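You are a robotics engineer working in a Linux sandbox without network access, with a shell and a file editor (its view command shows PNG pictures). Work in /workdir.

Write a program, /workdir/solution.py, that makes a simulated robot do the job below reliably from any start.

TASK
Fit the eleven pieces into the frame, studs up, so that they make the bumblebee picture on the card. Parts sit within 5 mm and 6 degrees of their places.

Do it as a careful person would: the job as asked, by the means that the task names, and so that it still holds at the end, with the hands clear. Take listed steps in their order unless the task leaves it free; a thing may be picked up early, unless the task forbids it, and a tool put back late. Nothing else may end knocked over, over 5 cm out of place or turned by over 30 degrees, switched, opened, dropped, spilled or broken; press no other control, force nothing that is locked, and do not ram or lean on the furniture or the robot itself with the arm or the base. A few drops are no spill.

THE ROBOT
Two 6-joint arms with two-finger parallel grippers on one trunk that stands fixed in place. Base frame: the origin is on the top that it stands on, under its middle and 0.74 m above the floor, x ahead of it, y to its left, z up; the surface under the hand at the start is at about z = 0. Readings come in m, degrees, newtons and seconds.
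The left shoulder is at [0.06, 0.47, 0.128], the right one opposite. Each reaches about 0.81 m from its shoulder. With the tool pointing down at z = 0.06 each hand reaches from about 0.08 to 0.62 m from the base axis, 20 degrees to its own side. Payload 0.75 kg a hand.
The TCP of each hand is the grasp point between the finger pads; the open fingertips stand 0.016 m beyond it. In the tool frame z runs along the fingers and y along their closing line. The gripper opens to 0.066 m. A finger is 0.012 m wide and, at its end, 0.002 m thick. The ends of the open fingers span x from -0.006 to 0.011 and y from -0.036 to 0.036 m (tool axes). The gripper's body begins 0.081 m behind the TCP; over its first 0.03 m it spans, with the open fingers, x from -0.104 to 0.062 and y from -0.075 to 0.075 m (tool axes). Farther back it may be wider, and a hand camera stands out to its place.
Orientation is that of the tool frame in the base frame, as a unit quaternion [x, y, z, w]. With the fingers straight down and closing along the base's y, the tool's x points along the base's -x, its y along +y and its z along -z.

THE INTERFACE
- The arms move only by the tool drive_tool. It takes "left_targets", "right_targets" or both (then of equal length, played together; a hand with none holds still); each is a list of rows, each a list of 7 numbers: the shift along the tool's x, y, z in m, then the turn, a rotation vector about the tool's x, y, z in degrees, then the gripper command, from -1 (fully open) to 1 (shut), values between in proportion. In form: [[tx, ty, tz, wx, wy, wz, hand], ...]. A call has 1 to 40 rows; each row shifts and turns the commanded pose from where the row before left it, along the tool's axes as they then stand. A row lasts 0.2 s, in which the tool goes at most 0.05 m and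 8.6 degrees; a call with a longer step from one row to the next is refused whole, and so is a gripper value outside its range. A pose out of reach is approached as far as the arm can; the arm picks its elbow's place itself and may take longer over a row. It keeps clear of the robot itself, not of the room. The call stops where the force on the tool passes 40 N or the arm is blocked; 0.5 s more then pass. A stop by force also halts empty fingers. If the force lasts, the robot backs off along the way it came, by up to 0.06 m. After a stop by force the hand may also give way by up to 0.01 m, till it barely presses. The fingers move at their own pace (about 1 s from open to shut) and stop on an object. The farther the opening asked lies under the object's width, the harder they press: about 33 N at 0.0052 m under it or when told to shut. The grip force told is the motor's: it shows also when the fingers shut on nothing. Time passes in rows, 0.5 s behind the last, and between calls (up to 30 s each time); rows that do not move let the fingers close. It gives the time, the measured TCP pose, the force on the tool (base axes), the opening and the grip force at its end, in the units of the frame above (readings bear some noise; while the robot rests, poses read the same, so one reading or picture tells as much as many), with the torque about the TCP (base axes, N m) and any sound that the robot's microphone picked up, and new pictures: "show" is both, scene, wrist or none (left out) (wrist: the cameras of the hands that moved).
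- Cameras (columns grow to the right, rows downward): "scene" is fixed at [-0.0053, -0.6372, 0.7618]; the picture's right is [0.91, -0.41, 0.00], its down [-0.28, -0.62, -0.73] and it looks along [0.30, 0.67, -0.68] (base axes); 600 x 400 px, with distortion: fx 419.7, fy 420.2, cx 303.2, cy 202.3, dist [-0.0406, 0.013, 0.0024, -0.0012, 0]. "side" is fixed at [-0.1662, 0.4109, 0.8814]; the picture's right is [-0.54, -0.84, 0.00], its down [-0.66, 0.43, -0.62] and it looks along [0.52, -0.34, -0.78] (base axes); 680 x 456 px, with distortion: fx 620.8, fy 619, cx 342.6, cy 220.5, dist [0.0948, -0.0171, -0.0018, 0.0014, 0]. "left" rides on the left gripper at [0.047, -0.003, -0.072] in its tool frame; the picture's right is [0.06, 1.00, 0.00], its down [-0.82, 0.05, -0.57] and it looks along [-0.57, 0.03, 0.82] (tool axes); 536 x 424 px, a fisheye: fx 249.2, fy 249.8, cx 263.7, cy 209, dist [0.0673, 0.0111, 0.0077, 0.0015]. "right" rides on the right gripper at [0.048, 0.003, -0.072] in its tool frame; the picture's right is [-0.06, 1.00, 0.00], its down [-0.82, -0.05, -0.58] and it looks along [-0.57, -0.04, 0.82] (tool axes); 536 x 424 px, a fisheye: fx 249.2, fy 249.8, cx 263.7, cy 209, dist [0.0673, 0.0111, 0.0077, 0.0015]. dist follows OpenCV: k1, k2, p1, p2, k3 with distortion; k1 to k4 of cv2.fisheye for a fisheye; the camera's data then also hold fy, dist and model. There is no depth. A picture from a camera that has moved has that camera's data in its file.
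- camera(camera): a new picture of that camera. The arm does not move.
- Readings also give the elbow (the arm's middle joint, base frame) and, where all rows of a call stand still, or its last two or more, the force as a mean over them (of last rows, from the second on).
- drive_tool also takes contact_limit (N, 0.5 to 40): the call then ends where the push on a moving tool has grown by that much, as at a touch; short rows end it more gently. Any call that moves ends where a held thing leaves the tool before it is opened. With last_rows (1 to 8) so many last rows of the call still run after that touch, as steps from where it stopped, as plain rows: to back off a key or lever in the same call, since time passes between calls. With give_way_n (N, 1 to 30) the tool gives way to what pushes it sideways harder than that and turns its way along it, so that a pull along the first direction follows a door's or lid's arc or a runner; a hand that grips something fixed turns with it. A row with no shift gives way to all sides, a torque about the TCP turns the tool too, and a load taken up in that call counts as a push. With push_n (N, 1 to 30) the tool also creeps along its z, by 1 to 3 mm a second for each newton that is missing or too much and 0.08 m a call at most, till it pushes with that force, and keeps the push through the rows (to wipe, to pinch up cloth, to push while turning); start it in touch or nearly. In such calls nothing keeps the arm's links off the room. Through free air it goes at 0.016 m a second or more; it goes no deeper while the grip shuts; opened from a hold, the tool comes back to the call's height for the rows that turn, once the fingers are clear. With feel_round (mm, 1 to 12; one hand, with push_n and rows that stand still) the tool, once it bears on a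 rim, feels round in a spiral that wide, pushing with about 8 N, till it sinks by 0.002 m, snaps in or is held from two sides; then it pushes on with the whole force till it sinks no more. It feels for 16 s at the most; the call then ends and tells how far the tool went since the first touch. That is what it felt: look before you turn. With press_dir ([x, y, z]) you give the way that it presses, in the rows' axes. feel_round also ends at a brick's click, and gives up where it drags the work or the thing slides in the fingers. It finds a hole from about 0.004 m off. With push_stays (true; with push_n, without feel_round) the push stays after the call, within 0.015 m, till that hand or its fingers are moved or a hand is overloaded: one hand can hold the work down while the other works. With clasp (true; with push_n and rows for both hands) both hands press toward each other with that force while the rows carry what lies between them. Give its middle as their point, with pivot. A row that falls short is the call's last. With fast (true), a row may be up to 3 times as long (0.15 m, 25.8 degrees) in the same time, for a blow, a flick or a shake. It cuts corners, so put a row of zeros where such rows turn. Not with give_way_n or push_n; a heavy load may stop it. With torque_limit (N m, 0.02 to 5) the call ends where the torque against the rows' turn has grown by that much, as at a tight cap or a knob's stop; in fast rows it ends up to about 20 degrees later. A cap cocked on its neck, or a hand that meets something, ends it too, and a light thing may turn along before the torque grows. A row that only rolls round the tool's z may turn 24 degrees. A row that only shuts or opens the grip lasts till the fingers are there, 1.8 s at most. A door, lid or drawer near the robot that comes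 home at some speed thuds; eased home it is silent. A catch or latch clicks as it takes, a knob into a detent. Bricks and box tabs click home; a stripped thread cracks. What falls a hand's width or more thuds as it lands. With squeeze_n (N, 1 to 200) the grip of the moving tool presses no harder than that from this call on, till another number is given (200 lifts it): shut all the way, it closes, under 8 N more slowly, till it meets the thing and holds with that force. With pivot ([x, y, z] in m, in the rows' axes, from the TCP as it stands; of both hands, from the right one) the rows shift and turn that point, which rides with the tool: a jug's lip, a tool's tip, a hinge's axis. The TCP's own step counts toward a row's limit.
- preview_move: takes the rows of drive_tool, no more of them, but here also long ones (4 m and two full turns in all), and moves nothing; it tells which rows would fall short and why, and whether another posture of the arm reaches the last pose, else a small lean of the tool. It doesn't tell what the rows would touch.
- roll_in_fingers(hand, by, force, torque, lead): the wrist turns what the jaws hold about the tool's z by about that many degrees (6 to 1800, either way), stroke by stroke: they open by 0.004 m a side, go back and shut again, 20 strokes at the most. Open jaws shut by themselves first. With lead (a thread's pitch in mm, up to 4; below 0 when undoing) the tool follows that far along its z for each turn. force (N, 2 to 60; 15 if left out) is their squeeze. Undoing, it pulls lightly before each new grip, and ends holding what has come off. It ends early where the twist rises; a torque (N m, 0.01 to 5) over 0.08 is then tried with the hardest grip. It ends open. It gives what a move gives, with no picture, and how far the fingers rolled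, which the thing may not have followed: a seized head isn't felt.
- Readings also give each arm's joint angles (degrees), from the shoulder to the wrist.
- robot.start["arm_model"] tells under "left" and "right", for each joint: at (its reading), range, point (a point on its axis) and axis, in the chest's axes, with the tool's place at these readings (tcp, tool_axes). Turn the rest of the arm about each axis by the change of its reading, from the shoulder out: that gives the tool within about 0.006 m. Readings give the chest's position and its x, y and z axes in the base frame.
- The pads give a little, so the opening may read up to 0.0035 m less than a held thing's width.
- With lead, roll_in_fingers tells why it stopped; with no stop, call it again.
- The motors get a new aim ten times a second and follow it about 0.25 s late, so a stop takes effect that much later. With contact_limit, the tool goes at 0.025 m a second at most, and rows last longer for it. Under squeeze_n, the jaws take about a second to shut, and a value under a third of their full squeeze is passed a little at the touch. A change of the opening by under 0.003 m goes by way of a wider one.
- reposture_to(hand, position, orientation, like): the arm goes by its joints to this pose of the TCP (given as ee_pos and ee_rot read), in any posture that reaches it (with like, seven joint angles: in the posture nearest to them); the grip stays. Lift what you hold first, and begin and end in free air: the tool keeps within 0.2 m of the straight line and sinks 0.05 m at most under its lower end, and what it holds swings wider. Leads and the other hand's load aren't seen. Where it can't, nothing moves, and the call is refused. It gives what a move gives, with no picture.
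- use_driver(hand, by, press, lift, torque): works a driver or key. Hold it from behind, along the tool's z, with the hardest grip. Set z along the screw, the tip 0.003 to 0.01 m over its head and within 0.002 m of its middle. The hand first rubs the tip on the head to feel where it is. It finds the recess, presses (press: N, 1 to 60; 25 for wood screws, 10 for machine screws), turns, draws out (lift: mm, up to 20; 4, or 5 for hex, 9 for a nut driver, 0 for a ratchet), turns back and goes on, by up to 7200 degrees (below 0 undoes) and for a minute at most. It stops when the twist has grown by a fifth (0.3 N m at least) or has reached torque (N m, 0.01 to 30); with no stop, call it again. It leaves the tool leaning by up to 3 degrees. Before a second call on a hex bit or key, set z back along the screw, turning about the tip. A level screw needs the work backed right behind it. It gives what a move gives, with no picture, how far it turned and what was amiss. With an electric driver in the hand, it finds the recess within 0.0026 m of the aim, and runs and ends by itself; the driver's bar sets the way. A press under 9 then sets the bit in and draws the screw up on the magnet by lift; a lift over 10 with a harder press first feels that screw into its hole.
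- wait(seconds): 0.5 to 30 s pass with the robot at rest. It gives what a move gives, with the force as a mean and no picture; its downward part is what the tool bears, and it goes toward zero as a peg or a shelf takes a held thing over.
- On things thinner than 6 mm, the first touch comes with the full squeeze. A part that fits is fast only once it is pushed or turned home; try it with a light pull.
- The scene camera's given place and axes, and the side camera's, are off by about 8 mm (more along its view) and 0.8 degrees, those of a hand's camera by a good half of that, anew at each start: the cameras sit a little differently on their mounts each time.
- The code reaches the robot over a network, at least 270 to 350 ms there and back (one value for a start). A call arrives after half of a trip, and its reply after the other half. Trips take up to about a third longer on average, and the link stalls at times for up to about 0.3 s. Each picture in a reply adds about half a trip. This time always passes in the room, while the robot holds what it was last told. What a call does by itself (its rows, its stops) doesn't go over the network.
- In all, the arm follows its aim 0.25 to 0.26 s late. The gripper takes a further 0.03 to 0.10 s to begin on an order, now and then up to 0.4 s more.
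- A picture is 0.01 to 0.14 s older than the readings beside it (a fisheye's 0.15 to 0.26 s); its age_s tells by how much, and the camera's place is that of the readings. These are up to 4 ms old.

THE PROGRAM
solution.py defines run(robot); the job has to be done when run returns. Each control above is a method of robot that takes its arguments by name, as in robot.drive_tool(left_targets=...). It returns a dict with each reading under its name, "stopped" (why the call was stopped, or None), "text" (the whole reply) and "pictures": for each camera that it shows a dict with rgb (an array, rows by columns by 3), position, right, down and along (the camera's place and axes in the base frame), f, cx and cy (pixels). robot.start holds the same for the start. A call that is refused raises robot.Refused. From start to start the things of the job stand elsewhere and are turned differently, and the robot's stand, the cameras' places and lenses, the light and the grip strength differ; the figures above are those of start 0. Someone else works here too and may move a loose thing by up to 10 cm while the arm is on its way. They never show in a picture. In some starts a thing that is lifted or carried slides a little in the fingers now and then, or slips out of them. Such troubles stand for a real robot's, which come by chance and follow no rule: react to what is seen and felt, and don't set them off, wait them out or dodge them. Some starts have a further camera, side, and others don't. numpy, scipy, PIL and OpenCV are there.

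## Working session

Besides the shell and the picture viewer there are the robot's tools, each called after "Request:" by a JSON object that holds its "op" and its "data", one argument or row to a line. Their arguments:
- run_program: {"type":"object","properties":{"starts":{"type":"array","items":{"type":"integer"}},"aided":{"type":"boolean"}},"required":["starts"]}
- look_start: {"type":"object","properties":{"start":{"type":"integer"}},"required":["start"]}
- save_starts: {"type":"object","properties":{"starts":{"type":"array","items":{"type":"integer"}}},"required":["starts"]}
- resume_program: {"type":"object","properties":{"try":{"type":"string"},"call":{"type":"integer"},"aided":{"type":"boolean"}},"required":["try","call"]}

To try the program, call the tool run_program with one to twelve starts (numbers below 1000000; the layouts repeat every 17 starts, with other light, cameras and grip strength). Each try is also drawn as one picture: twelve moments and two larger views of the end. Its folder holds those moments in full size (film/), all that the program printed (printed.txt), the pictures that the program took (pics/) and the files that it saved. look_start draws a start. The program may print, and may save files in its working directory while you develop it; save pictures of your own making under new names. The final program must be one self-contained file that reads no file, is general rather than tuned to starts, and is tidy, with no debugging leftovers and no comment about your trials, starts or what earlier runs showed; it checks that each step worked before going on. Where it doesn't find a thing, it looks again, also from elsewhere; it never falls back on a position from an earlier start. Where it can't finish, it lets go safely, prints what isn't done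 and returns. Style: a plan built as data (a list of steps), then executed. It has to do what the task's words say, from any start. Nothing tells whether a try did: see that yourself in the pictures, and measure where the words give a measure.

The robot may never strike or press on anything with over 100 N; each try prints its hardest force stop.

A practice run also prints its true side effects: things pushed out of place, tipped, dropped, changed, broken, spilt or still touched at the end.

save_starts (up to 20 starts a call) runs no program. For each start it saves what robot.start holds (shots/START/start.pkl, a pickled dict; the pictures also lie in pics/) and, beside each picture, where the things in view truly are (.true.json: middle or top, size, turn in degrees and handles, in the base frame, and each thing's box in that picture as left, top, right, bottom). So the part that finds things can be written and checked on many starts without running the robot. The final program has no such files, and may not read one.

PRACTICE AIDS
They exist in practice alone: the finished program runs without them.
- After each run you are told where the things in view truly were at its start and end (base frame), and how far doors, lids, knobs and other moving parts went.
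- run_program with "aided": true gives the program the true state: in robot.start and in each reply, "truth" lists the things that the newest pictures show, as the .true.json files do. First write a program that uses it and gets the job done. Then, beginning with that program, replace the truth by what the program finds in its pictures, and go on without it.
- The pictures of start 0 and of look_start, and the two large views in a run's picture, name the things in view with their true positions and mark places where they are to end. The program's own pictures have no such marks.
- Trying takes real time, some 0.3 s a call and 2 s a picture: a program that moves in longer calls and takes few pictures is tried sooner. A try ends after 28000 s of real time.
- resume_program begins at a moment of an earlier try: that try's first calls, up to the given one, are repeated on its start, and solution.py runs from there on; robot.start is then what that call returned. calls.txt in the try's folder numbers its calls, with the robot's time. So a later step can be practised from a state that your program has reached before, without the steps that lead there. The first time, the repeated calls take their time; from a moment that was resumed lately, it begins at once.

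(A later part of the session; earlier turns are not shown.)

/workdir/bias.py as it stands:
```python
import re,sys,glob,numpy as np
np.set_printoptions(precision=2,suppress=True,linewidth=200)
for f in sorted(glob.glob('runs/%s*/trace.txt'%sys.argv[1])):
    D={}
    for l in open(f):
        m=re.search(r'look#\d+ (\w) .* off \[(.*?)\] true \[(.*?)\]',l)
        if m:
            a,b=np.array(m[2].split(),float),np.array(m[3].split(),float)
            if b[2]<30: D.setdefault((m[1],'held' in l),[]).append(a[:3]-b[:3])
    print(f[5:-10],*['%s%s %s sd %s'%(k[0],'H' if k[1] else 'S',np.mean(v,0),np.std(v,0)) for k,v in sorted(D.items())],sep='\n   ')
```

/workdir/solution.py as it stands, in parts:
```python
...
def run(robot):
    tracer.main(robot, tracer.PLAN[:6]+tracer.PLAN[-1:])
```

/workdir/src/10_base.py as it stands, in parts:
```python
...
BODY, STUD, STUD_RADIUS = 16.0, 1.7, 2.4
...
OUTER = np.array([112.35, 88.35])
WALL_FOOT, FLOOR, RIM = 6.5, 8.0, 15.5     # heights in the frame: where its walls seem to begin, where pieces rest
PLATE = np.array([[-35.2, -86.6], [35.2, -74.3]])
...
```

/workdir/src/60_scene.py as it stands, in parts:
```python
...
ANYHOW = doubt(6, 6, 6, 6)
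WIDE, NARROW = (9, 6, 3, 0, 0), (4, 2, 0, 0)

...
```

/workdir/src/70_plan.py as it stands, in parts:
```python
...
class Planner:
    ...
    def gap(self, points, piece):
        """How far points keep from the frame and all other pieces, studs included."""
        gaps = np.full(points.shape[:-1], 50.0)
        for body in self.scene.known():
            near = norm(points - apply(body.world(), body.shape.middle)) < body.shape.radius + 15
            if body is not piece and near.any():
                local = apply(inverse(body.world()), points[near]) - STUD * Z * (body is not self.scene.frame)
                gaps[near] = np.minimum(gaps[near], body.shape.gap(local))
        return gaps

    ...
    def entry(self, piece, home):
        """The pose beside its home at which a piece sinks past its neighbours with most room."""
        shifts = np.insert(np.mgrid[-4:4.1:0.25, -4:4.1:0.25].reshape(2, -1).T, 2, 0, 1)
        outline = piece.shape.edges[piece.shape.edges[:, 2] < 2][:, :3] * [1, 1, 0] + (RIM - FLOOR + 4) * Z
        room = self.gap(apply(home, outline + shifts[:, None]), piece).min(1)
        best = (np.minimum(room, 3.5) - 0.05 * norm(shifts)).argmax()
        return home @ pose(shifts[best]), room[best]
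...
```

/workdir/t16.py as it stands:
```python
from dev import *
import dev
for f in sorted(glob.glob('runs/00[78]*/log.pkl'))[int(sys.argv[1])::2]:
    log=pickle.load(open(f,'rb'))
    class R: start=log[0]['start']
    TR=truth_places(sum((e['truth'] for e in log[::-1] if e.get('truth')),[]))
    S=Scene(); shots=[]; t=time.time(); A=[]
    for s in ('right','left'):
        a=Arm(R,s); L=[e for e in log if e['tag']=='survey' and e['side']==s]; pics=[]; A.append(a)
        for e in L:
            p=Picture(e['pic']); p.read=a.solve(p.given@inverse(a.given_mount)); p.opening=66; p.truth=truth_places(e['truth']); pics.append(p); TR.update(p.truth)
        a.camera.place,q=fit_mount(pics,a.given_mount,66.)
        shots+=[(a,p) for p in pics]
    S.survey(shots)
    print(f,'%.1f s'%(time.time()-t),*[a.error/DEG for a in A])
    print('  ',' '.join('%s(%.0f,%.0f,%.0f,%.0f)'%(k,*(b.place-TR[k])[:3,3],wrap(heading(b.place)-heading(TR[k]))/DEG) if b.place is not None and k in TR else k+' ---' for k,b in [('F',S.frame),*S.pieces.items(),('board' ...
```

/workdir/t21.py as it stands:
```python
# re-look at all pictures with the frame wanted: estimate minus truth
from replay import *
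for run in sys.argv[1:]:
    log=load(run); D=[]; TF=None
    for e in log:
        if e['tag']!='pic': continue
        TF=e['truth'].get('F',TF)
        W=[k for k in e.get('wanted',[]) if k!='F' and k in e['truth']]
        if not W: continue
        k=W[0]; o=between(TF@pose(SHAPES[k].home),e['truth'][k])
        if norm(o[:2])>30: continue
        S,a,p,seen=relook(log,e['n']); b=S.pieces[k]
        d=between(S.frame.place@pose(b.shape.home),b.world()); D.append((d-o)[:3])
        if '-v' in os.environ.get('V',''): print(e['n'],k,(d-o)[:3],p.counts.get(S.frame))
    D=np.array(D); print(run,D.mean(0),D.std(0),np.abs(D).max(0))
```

```bash
cd /workdir; export OMP_NUM_THREADS=1 OPENBLAS_NUM_THREADS=1
python - <<'E'
s=open('src/10_base.py').read()
s=s.replace("WALL_FOOT, FLOOR, RIM = 6.5, 8.0, 15.5     # heights in the frame: where its walls seem to begin, where pieces rest","WALL_FOOT, FLOOR, RIM = 6.5, 9.0, 15.5     # heights in the frame as a camera sees them; pieces rest at FLOOR")
open('src/10_base.py','w').write(s)
s=open('src/70_plan.py').read()
s=s.replace(" - STUD * Z * (body is not self.scene.frame)"," - STUD * Z").replace("(RIM - FLOOR + 4) * Z","(RIM + STUD - FLOOR + 4) * Z")
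open('src/70_plan.py','w').write(s)
s=open('src/60_scene.py').read()
s=s.replace("WIDE, NARROW = (9, 6, 3, 0, 0), (4, 2, 0, 0)","WIDE, NARROW = (14, 8, 4, 2, 0, 0), (4, 2, 0, 0)")
open('src/60_scene.py','w').write(s)
s=open('solution.py').read()
s=s.replace(", tracer.PLAN[:6]+tracer.PLAN[-1:]","")
open('solution.py','w').write(s)
E
V=-v python t21.py 009_start8 | head -6; python t16.py 0 | grep -v runs
```

```text
12 N [ 1.98 -1.51 -0.27] [147. 138.]
13 N [ 1.99 -0.86  0.68] [91. 80.]
14 N [ 5.72 -1.29  1.17] None
15 N [ 6.1  -2.    0.95] [79. 57.]
16 N [ 5.23 -0.48 -0.34] [147.  92.]
20 P [-0.3  -1.11  0.5 ] [237. 205.]
   F(6,0,0,-0) H(3,-4,0,-1) C(6,1,0,-0) S(7,-1,0,-0) L(6,2,0,-0) G(6,-1,3,-0) P(5,1,0,-0) T(6,0,-2,-0) O(-10,-2,9,-1) M(3,-3,0,-1) B(6,-1,-1,-0) N(7,1,2,-1) board(3,1,0,-1) card(10,-1,0,0)
   F(-2,-1,0,-0) H(-4,-2,-0,1) C(1,0,1,-1) S(-3,-3,0,0) L(-4,1,0,-1) G(1,0,-1,-0) P(-4,-2,0,0) T(-3,-2,-3,0) O(1,1,-2,0) M(-5,-3,0,0) B(-5,-2,2,-0) N(-4,-2,-1,0) board(-3,-1,0,1) card(2,-1,0,0)
   F(5,-3,0,-1) H(6,-8,1,1) C(7,1,0,1) S(8,-3,-3,0) L(3,-90,-3,2) G(6,-3,0,-0) P(7,-4,-2,0) T(8,-0,-4,0) O(7,-1,0,0) M(7,-2,0,0) B(7,-4,0,0) N(7,-4,0,-0) board(3,-5,0,-1) card(11,-3,0,-1)
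   F(-0,0,0,-0) H(-0,-0,-0,-0) C(0,2,3,-1) S(-1,2,1,-0) L(-4,-2,0,-1) G(-4,5,3,-1) P(0,2,0,-0) T(-2,1,-3,-0) O(-4,2,0,-0) M(-0,1,-1,-0) B(1,0,0,-0) N(0,2,1,-0) board(-1,1,0,-1) card(4,1,0,0)
```

Request:
{"op": "run_program", "data": {
  "starts": [1,3,4,5,6,10,13,16],
  "aided": true
}}

```text
start 1: the program ran to its end; ended at 771 s after 393 calls; force stops 0; side effects: none; picture: runs/010_start1/film.png
truly, at the start (base frame, m): mosaic frame middle [0.317, -0.002, 0.018], turned -90.0 degrees; hooked mosaic piece middle [0.404, 0.448, 0.009], turned 86.0 degrees; chunky mosaic piece middle [0.204, -0.181, 0.018], turned 49.0 degrees; square mosaic piece middle [0.358, 0.182, 0.018], turned 123.0 degrees; large corner mosaic piece middle [0.428, -0.337, 0.018], turned 146.0 degrees; long stepped mosaic piece middle [0.225, -0.304, 0.018], turned 75.0 degrees; pronged mosaic piece middle [0.272, 0.184, 0.018], turned -105.0 degrees; straight mosaic piece middle [0.369, -0.208, 0.018], turned -92.0 degrees; short stepped mosaic piece middle [0.297, -0.174, 0.018], turned 76.0 degrees; small corner mosaic piece middle [0.254, 0.448, 0.009], turned -179.0 degrees; branched mosaic piece middle [0.312, 0.305, 0.018], turned 2.0 degrees; notched mosaic piece middle [0.169, 0.347, 0.018], turned 87.0 degrees; red t-shirt middle [0.265, 0.699, 0.024], its own corners (two of the hem, then the upper outer ends) [[0.295, 0.706, 0.001], [0.273, 0.718, 0.001], [0.216, 0.675, 0.001], [0.281, 0.779, 0.007]], the middle of its top edge [0.266, 0.638, 0.01], 23% lying open
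truly, at the end (base frame, m): mosaic frame middle [0.317, -0.002, 0.018], turned -90.0 degrees; hooked mosaic piece middle [0.351, 0.069, 0.026], turned -90.0 degrees; chunky mosaic piece middle [0.352, 0.044, 0.026], turned -90.0 degrees; square mosaic piece middle [0.364, -0.003, 0.026], turned -90.0 degrees; large corner mosaic piece middle [0.352, -0.062, 0.026], turned -90.0 degrees; long stepped mosaic piece middle [0.34, -0.027, 0.026], turned -90.0 degrees; pronged mosaic piece middle [0.305, -0.074, 0.026], turned -90.0 degrees; straight mosaic piece middle [0.304, 0.046, 0.026], turned -90.0 degrees; short stepped mosaic piece middle [0.292, -0.014, 0.026], turned -89.0 degrees; small corner mosaic piece middle [0.269, 0.068, 0.026], turned -90.0 degrees; branched mosaic piece middle [0.269, 0.021, 0.026], turned -90.0 degrees; notched mosaic piece middle [0.269, -0.062, 0.026], turned -89.0 degrees; red t-shirt middle [0.265, 0.699, 0.024], its own corners (two of the hem, then the upper outer ends) [[0.295, 0.706, 0.001], [0.273, 0.718, 0.001], [0.216, 0.675, 0.001], [0.281, 0.779, 0.007]], the middle of its top edge [0.266, 0.638, 0.01], 23% lying open; teal t-shirt middle [0.022, 0.708, 0.028], its own corners (two of the hem, then the upper outer ends) [[-0.013, 0.746, 0.002], [0.047, 0.733, 0.002], [0.064, 0.773, 0.011], [-0.044, 0.686, 0.001]], the middle of its top edge [0.048, 0.652, 0.015], 20% lying open
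the square piece does not show
the frame does not show
t=771 pics 107 seated HCSLGPTOMBN

start 3: the program ran to its end; ended at 919 s after 488 calls; force stops 0; side effects: none; picture: runs/010_start3/film.png
truly, at the start (base frame, m): mosaic frame middle [0.365, 0.005, 0.018], turned -90.0 degrees; hooked mosaic piece middle [0.452, 0.214, 0.018], turned -89.0 degrees; chunky mosaic piece middle [0.385, -0.227, 0.018], turned -169.0 degrees; square mosaic piece middle [0.227, 0.02, 0.018], turned 148.0 degrees; large corner mosaic piece middle [0.09, -0.306, 0.009], turned -98.0 degrees; long stepped mosaic piece middle [0.281, -0.326, 0.018], turned -74.0 degrees; pronged mosaic piece middle [0.345, 0.317, 0.018], turned 98.0 degrees; straight mosaic piece middle [0.167, -0.223, 0.009], turned 91.0 degrees; short stepped mosaic piece middle [0.535, -0.301, 0.009], turned -149.0 degrees; small corner mosaic piece middle [0.374, 0.164, 0.018], turned -94.0 degrees; branched mosaic piece middle [0.417, 0.443, 0.009], turned 20.0 degrees; notched mosaic piece middle [0.252, 0.258, 0.018], turned -47.0 degrees; grey project board middle [0.345, 0.005, 0.007], turned -90.0 degrees; picture card middle [0.63, 0.005, 0.133], turned -90.0 degrees
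truly, at the end (base frame, m): mosaic frame middle [0.365, 0.005, 0.018], turned -90.0 degrees; hooked mosaic piece middle [0.399, 0.076, 0.026], turned -90.0 degrees; chunky mosaic piece middle [0.4, 0.052, 0.026], turned -89.0 degrees; square mosaic piece middle [0.412, 0.005, 0.026], turned -90.0 degrees; large corner mosaic piece middle [0.4, -0.055, 0.026], turned -90.0 degrees; long stepped mosaic piece middle [0.388, -0.019, 0.026], turned -90.0 degrees; pronged mosaic piece middle [0.352, -0.067, 0.026], turned -90.0 degrees; straight mosaic piece middle [0.352, 0.052, 0.026], turned -90.0 degrees; short stepped mosaic piece middle [0.341, -0.008, 0.026], turned -90.0 degrees; small corner mosaic piece middle [0.317, 0.076, 0.026], turned -90.0 degrees; branched mosaic piece middle [0.317, 0.028, 0.026], turned -90.0 degrees; notched mosaic piece middle [0.317, -0.056, 0.026], turned -90.0 degrees; red t-shirt middle [0.315, 0.699, 0.024], its own corners (two of the hem, then the upper outer ends) [[0.345, 0.706, 0.001], [0.323, 0.718, 0.001], [0.266, 0.676, 0.001], [0.331, 0.779, 0.007]], the middle of its top edge [0.316, 0.638, 0.01], 23% lying open; teal t-shirt middle [0.072, 0.708, 0.028], its own corners (two of the hem, then the upper outer ends) [[0.037, 0.747, 0.002], [0.097, 0.733, 0.002], [0.113, 0.773, 0.011], [0.006, 0.686, 0.001]], the middle of its top edge [0.098, 0.652, 0.015], 20% lying open
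the frame does not show
the frame does not show
the frame does not show
t=919 pics 133 seated HCSLGPTOMBN

start 4: the program ran to its end; ended at 760 s after 391 calls; force stops 0; side effects: none; picture: runs/010_start4/film.png
truly, at the start (base frame, m): mosaic frame middle [0.315, 0.055, 0.018], turned -90.0 degrees; hooked mosaic piece middle [0.412, 0.354, 0.018], turned -152.0 degrees; chunky mosaic piece middle [0.02, -0.217, 0.009], turned 34.0 degrees; square mosaic piece middle [0.058, 0.187, 0.009], turned 106.0 degrees; large corner mosaic piece middle [0.475, -0.393, 0.009], turned 0.0 degrees; long stepped mosaic piece middle [0.305, -0.285, 0.018], turned -93.0 degrees; pronged mosaic piece middle [0.269, 0.234, 0.018], turned 86.0 degrees; straight mosaic piece middle [0.217, -0.121, 0.018], turned -108.0 degrees; short stepped mosaic piece middle [0.332, -0.164, 0.018], turned 26.0 degrees; small corner mosaic piece middle [0.093, 0.267, 0.009], turned -19.0 degrees; branched mosaic piece middle [0.295, 0.375, 0.018], turned -90.0 degrees; notched mosaic piece middle [0.211, 0.403, 0.018], turned -46.0 degrees; red t-shirt middle [0.265, 0.749, 0.024], its own corners (two of the hem, then the upper outer ends) [[0.295, 0.756, 0.001], [0.273, 0.768, 0.001], [0.216, 0.725, 0.001], [0.281, 0.829, 0.007]], the middle of its top edge [0.266, 0.688, 0.01], 23% lying open
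truly, at the end (base frame, m): mosaic frame middle [0.315, 0.055, 0.018], turned -90.0 degrees; hooked mosaic piece middle [0.349, 0.127, 0.026], turned -89.0 degrees; chunky mosaic piece middle [0.35, 0.102, 0.026], turned -89.0 degrees; square mosaic piece middle [0.363, 0.054, 0.026], turned -90.0 degrees; large corner mosaic piece middle [0.35, -0.005, 0.026], turned -90.0 degrees; long stepped mosaic piece middle [0.339, 0.03, 0.026], turned -90.0 degrees; pronged mosaic piece middle [0.303, -0.017, 0.026], turned -90.0 degrees; straight mosaic piece middle [0.302, 0.102, 0.026], turned -89.0 degrees; short stepped mosaic piece middle [0.291, 0.042, 0.026], turned -90.0 degrees; small corner mosaic piece middle [0.267, 0.126, 0.026], turned -89.0 degrees; branched mosaic piece middle [0.267, 0.078, 0.026], turned -90.0 degrees; notched mosaic piece middle [0.267, -0.006, 0.026], turned -90.0 degrees; red t-shirt middle [0.265, 0.749, 0.024], its own corners (two of the hem, then the upper outer ends) [[0.295, 0.756, 0.001], [0.273, 0.768, 0.001], [0.216, 0.725, 0.001], [0.281, 0.829, 0.007]], the middle of its top edge [0.266, 0.688, 0.01], 23% lying open; teal t-shirt middle [0.022, 0.758, 0.028], its own corners (two of the hem, then the upper outer ends) [[-0.013, 0.796, 0.002], [0.047, 0.783, 0.002], [0.064, 0.823, 0.011], [-0.044, 0.736, 0.001]], the middle of its top edge [0.048, 0.702, 0.015], 20% lying open
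t=760 pics 109 seated HCSLGPTOMBN

start 5: the program ran to its end; ended at 724 s after 366 calls; force stops 0; side effects: none; picture: runs/010_start5/film.png
truly, at the start (base frame, m): mosaic frame middle [0.281, -0.004, 0.018], turned -1.0 degrees; hooked mosaic piece middle [0.327, 0.254, 0.018], turned 62.0 degrees; chunky mosaic piece middle [0.124, -0.202, 0.018], turned 53.0 degrees; square mosaic piece middle [0.155, 0.194, 0.018], turned -126.0 degrees; large corner mosaic piece middle [0.167, -0.303, 0.018], turned -68.0 degrees; long stepped mosaic piece middle [0.543, -0.301, 0.009], turned 43.0 degrees; pronged mosaic piece middle [0.244, 0.189, 0.018], turned 179.0 degrees; straight mosaic piece middle [0.318, -0.206, 0.018], turned -114.0 degrees; short stepped mosaic piece middle [0.231, -0.208, 0.018], turned 0.0 degrees; small corner mosaic piece middle [0.364, 0.155, 0.018], turned 126.0 degrees; branched mosaic piece middle [0.231, 0.296, 0.018], turned -65.0 degrees; notched mosaic piece middle [0.142, 0.326, 0.018], turned 89.0 degrees; picture card middle [0.53, 0.005, 0.133], turned -90.0 degrees; grey project board middle [0.24, -0.001, 0.007], turned -91.0 degrees
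truly, at the end (base frame, m): mosaic frame middle [0.281, -0.004, 0.018], turned -1.0 degrees; hooked mosaic piece middle [0.212, 0.031, 0.026], turned -1.0 degrees; chunky mosaic piece middle [0.235, 0.031, 0.026], turned -1.0 degrees; square mosaic piece middle [0.282, 0.042, 0.026], turned -1.0 degrees; large corner mosaic piece middle [0.341, 0.031, 0.026], turned -1.0 degrees; long stepped mosaic piece middle [0.306, 0.018, 0.026], turned -1.0 degrees; pronged mosaic piece middle [0.353, -0.019, 0.026], turned -1.0 degrees; straight mosaic piece middle [0.234, -0.017, 0.026], turned -1.0 degrees; short stepped mosaic piece middle [0.293, -0.029, 0.026], turned -1.0 degrees; small corner mosaic piece middle [0.21, -0.051, 0.026], turned -1.0 degrees; branched mosaic piece middle [0.257, -0.052, 0.026], turned -1.0 degrees; notched mosaic piece middle [0.341, -0.054, 0.026], turned -1.0 degrees; red t-shirt middle [0.215, 0.699, 0.024], its own corners (two of the hem, then the upper outer ends) [[0.245, 0.706, 0.001], [0.223, 0.718, 0.001], [0.166, 0.676, 0.001], [0.231, 0.779, 0.007]], the middle of its top edge [0.216, 0.638, 0.01], 23% lying open; teal t-shirt middle [-0.028, 0.708, 0.028], its own corners (two of the hem, then the upper outer ends) [[-0.063, 0.746, 0.002], [-0.003, 0.733, 0.002], [0.013, 0.773, 0.011], [-0.094, 0.686, 0.001]], the middle of its top edge [-0.002, 0.652, 0.015], 20% lying open
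t=724 pics 101 seated HCSLGPTOMBN

start 6: the program ran to its end; ended at 755 s after 397 calls; force stops 0; side effects: none; picture: runs/010_start6/film.png
truly, at the start (base frame, m): mosaic frame middle [0.4, -0.007, 0.018], turned -92.0 degrees; hooked mosaic piece middle [0.424, 0.349, 0.018], turned 19.0 degrees; chunky mosaic piece middle [0.268, -0.189, 0.018], turned -125.0 degrees; square mosaic piece middle [0.243, 0.318, 0.018], turned -74.0 degrees; large corner mosaic piece middle [0.449, -0.342, 0.018], turned 164.0 degrees; long stepped mosaic piece middle [0.242, -0.318, 0.018], turned -90.0 degrees; pronged mosaic piece middle [0.333, 0.217, 0.018], turned 70.0 degrees; straight mosaic piece middle [0.091, -0.182, 0.009], turned -100.0 degrees; short stepped mosaic piece middle [0.319, -0.285, 0.018], turned 127.0 degrees; small corner mosaic piece middle [0.103, 0.186, 0.009], turned -166.0 degrees; branched mosaic piece middle [0.448, 0.235, 0.018], turned -9.0 degrees; notched mosaic piece middle [0.227, 0.452, 0.009], turned -150.0 degrees; red t-shirt middle [0.315, 0.699, 0.024], its own corners (two of the hem, then the upper outer ends) [[0.345, 0.706, 0.001], [0.323, 0.718, 0.001], [0.266, 0.675, 0.001], [0.331, 0.779, 0.007]], the middle of its top edge [0.316, 0.638, 0.01], 23% lying open
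truly, at the end (base frame, m): mosaic frame middle [0.4, -0.007, 0.018], turned -92.0 degrees; hooked mosaic piece middle [0.436, 0.063, 0.026], turned -92.0 degrees; chunky mosaic piece middle [0.436, 0.039, 0.026], turned -92.0 degrees; square mosaic piece middle [0.446, -0.008, 0.026], turned -92.0 degrees; large corner mosaic piece middle [0.433, -0.068, 0.026], turned -91.0 degrees; long stepped mosaic piece middle [0.422, -0.032, 0.026], turned -91.0 degrees; pronged mosaic piece middle [0.386, -0.079, 0.026], turned -91.0 degrees; straight mosaic piece middle [0.388, 0.039, 0.026], turned -92.0 degrees; short stepped mosaic piece middle [0.375, -0.02, 0.026], turned -91.0 degrees; small corner mosaic piece middle [0.353, 0.064, 0.026], turned -91.0 degrees; branched mosaic piece middle [0.352, 0.016, 0.026], turned -91.0 degrees; notched mosaic piece middle [0.351, -0.067, 0.026], turned -92.0 degrees; red t-shirt middle [0.315, 0.699, 0.024], its own corners (two of the hem, then the upper outer ends) [[0.345, 0.706, 0.001], [0.323, 0.718, 0.001], [0.266, 0.675, 0.001], [0.331, 0.779, 0.007]], the middle of its top edge [0.316, 0.638, 0.01], 23% lying open; teal t-shirt middle [0.072, 0.708, 0.028], its own corners (two of the hem, then the upper outer ends) [[0.037, 0.746, 0.002], [0.097, 0.733, 0.002], [0.114, 0.773, 0.011], [0.006, 0.686, 0.001]], the middle of its top edge [0.098, 0.652, 0.015], 20% lying open
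t=755 pics 109 seated HCSLGPTOMBN

start 10: the program ran to its end; ended at 1002 s after 523 calls; force stops 0; side effects: none; picture: runs/010_start10/film.png
truly, at the start (base frame, m): mosaic frame middle [0.307, 0.061, 0.018], turned -96.0 degrees; hooked mosaic piece middle [0.45, 0.38, 0.018], turned 0.0 degrees; chunky mosaic piece middle [0.073, -0.25, 0.009], turned 149.0 degrees; square mosaic piece middle [0.235, 0.289, 0.018], turned -85.0 degrees; large corner mosaic piece middle [0.655, -0.242, 0.009], turned 106.0 degrees; long stepped mosaic piece middle [0.24, -0.265, 0.018], turned -90.0 degrees; pronged mosaic piece middle [0.345, 0.245, 0.018], turned 180.0 degrees; straight mosaic piece middle [0.463, 0.042, 0.018], turned -63.0 degrees; short stepped mosaic piece middle [0.338, -0.235, 0.018], turned 138.0 degrees; small corner mosaic piece middle [0.461, 0.267, 0.018], turned -23.0 degrees; branched mosaic piece middle [0.556, 0.389, 0.009], turned 74.0 degrees; notched mosaic piece middle [0.363, 0.378, 0.018], turned 133.0 degrees; grey project board middle [0.345, 0.055, 0.007], turned -90.0 degrees
truly, at the end (base frame, m): mosaic frame middle [0.307, 0.061, 0.018], turned -96.0 degrees; hooked mosaic piece middle [0.349, 0.127, 0.026], turned -97.0 degrees; chunky mosaic piece middle [0.346, 0.103, 0.026], turned -96.0 degrees; square mosaic piece middle [0.353, 0.054, 0.026], turned -96.0 degrees; large corner mosaic piece middle [0.335, -0.003, 0.026], turned -97.0 degrees; long stepped mosaic piece middle [0.327, 0.033, 0.026], turned -96.0 degrees; pronged mosaic piece middle [0.286, -0.01, 0.026], turned -96.0 degrees; straight mosaic piece middle [0.299, 0.109, 0.026], turned -96.0 degrees; short stepped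 mosaic piece middle [0.281, 0.051, 0.026], turned -96.0 degrees; small corner mosaic piece middle [0.267, 0.136, 0.026], turned -96.0 degrees; branched mosaic piece middle [0.262, 0.089, 0.026], turned -96.0 degrees; notched mosaic piece middle [0.253, 0.006, 0.026], turned -96.0 degrees; red t-shirt middle [0.315, 0.749, 0.024], its own corners (two of the hem, then the upper outer ends) [[0.345, 0.756, 0.001], [0.323, 0.768, 0.001], [0.266, 0.725, 0.001], [0.331, 0.829, 0.007]], the middle of its top edge [0.316, 0.688, 0.01], 23% lying open; teal t-shirt middle [0.072, 0.758, 0.028], its own corners (two of the hem, then the upper outer ends) [[0.037, 0.796, 0.002], [0.097, 0.783, 0.002], [0.114, 0.823, 0.011], [0.006, 0.736, 0.001]], the middle of its top edge [0.098, 0.702, 0.015], 20% lying open
the right arm was stopped: stopped in row 8 (right hand): the held thing left the tool; the commanded pose is now the measured one
the right arm was stopped: stopped in row 16 (right hand): the held thing left the tool; the commanded pose is now the measured one
no hand can grip the chunky piece where it lies
no hand can grip the chunky piece where it lies
no hand can grip the chunky piece where it lies
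no hand can grip the chunky piece where it lies
no hand can grip the chunky piece where it lies
no hand can grip the chunky piece where it lies
no hand can grip the chunky piece where it lies
Not done: the chunky piece is not in its place
the frame does not show
t=1002 pics 149 seated HCSLGPTOMBN

start 13: the program ran to its end; ended at 679 s after 371 calls; force stops 0; side effects: none; picture: runs/010_start13/film.png
truly, at the start (base frame, m): mosaic frame middle [0.328, -0.006, 0.018], turned 82.0 degrees; hooked mosaic piece middle [0.414, 0.18, 0.018], turned 6.0 degrees; chunky mosaic piece middle [0.09, -0.158, 0.009], turned 34.0 degrees; square mosaic piece middle [0.107, 0.22, 0.009], turned 147.0 degrees; large corner mosaic piece middle [0.462, -0.484, 0.009], turned 94.0 degrees; long stepped mosaic piece middle [0.43, -0.303, 0.018], turned 134.0 degrees; pronged mosaic piece middle [0.266, 0.187, 0.018], turned -60.0 degrees; straight mosaic piece middle [0.249, -0.205, 0.018], turned -152.0 degrees; short stepped mosaic piece middle [0.312, -0.336, 0.018], turned 140.0 degrees; small corner mosaic piece middle [0.519, 0.428, 0.009], turned -80.0 degrees; branched mosaic piece middle [0.36, 0.285, 0.018], turned -5.0 degrees; notched mosaic piece middle [0.232, 0.3, 0.018], turned -61.0 degrees; grey project board middle [0.345, 0.005, 0.007], turned -90.0 degrees; picture card middle [0.624, 0.005, 0.133], turned -89.0 degrees; red t-shirt middle [0.315, 0.699, 0.024], its own corners (two of the hem, then the upper outer ends) [[0.345, 0.706, 0.001], [0.323, 0.718, 0.001], [0.266, 0.676, 0.001], [0.331, 0.779, 0.007]], the middle of its top edge [0.316, 0.638, 0.01], 23% lying open
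truly, at the end (base frame, m): mosaic frame middle [0.328, -0.006, 0.018], turned 82.0 degrees; hooked mosaic piece middle [0.284, -0.07, 0.026], turned 82.0 degrees; chunky mosaic piece middle [0.287, -0.047, 0.026], turned 82.0 degrees; square mosaic piece middle [0.281, 0.002, 0.026], turned 82.0 degrees; large corner mosaic piece middle [0.301, 0.059, 0.026], turned 82.0 degrees; long stepped mosaic piece middle [0.308, 0.022, 0.026], turned 82.0 degrees; pronged mosaic piece middle [0.351, 0.064, 0.026], turned 82.0 degrees; straight mosaic piece middle [0.334, -0.054, 0.026], turned 83.0 degrees; short stepped mosaic piece middle [0.354, 0.003, 0.026], turned 83.0 degrees; small corner mosaic piece middle [0.366, -0.082, 0.026], turned 83.0 degrees; branched mosaic piece middle [0.372, -0.035, 0.026], turned 83.0 degrees; notched mosaic piece middle [0.384, 0.048, 0.026], turned 83.0 degrees; red t-shirt middle [0.315, 0.699, 0.024], its own corners (two of the hem, then the upper outer ends) [[0.345, 0.706, 0.001], [0.323, 0.718, 0.001], [0.266, 0.676, 0.001], [0.331, 0.779, 0.007]], the middle of its top edge [0.316, 0.638, 0.01], 23% lying open; teal t-shirt middle [0.072, 0.708, 0.028], its own corners (two of the hem, then the upper outer ends) [[0.037, 0.747, 0.002], [0.097, 0.733, 0.002], [0.113, 0.773, 0.011], [0.006, 0.686, 0.001]], the middle of its top edge [0.098, 0.652, 0.015], 20% lying open
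t=679 pics 106 seated HCSLGPTOMBN

start 16: the program ran to its end; ended at 720 s after 380 calls; force stops 0; side effects: none; picture: runs/010_start16/film.png
truly, at the start (base frame, m): mosaic frame middle [0.37, -0.034, 0.018], turned 6.0 degrees; hooked mosaic piece middle [0.462, 0.276, 0.018], turned 93.0 degrees; chunky mosaic piece middle [0.344, -0.308, 0.018], turned -72.0 degrees; square mosaic piece middle [0.223, 0.309, 0.018], turned -102.0 degrees; large corner mosaic piece middle [0.267, -0.204, 0.018], turned 85.0 degrees; long stepped mosaic piece middle [0.119, -0.145, 0.009], turned 79.0 degrees; pronged mosaic piece middle [0.083, 0.183, 0.009], turned -18.0 degrees; straight mosaic piece middle [0.422, -0.21, 0.018], turned 33.0 degrees; short stepped mosaic piece middle [0.666, -0.244, 0.009], turned 0.0 degrees; small corner mosaic piece middle [0.419, 0.194, 0.018], turned -3.0 degrees; branched mosaic piece middle [0.323, 0.342, 0.018], turned 5.0 degrees; notched mosaic piece middle [0.133, 0.318, 0.009], turned 178.0 degrees; grey project board middle [0.345, 0.005, 0.007], turned -90.0 degrees; picture card middle [0.622, 0.019, 0.133], turned -90.0 degrees
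truly, at the end (base frame, m): mosaic frame middle [0.37, -0.034, 0.018], turned 6.0 degrees; hooked mosaic piece middle [0.296, -0.006, 0.026], turned 6.0 degrees; chunky mosaic piece middle [0.319, -0.004, 0.026], turned 6.0 degrees; square mosaic piece middle [0.365, 0.013, 0.026], turned 6.0 degrees; large corner mosaic piece middle [0.425, 0.008, 0.026], turned 6.0 degrees; long stepped mosaic piece middle [0.391, -0.009, 0.026], turned 6.0 degrees; pronged mosaic piece middle [0.443, -0.039, 0.026], turned 6.0 degrees; straight mosaic piece middle [0.324, -0.052, 0.026], turned 6.0 degrees; short stepped mosaic piece middle [0.385, -0.057, 0.026], turned 6.0 degrees; small corner mosaic piece middle [0.304, -0.089, 0.026], turned 6.0 degrees; branched mosaic piece middle [0.351, -0.084, 0.026], turned 6.0 degrees; notched mosaic piece middle [0.435, -0.075, 0.026], turned 5.0 degrees; red t-shirt middle [0.315, 0.699, 0.024], its own corners (two of the hem, then the upper outer ends) [[0.345, 0.706, 0.001], [0.323, 0.718, 0.001], [0.266, 0.675, 0.001], [0.331, 0.779, 0.007]], the middle of its top edge [0.316, 0.638, 0.01], 23% lying open; teal t-shirt middle [0.072, 0.708, 0.028], its own corners (two of the hem, then the upper outer ends) [[0.037, 0.746, 0.002], [0.097, 0.733, 0.002], [0.114, 0.773, 0.011], [0.006, 0.686, 0.001]], the middle of its top edge [0.098, 0.652, 0.015], 20% lying open
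the short stepped piece has been moved
t=720 pics 106 seated HCSLGPTOMBN
```

```bash
cd /workdir; ls; wc -l src/*.py; ls runs | tail -30
```

```text
__pycache__
bias.py
cam0.py
colours.pkl
design.py
dev.py
find0.pkl
find1.pkl
fing0.py
fing1.py
fingdata.pkl
k0.pkl
k1.pkl
keep.pkl
kin0.py
mont.py
o0.txt
o1.txt
p.out
pics
replay.py
runs
shots
solution.py
src
start0
t1.pkl
t1.py
t10.py
t11.py
t12.py
t13.py
t14.py
t15.py
t16.py
t17.py
t18.py
t19.py
t2.py
t20.py
t21.py
t22.py
t3.py
t4.py
t5.py
t6.py
t7.py
t8.py
t9.py
tab.py
tracer.py
view
  118 src/10_base.py
  163 src/20_shapes.py
  282 src/30_vision.py
   50 src/40_search.py
  215 src/50_arm.py
  157 src/60_scene.py
  155 src/70_plan.py
  250 src/80_job.py
 1390 total
002_start1
003_start0
004_start0
005_start1
005_start6
006_start6
007_start16
007_start2
008_start10
008_start13
008_start14
008_start5
008_start8
008_start9
009_start0
009_start2
009_start8
010_start1
010_start10
010_start13
010_start16
010_start3
010_start4
010_start5
010_start6
```

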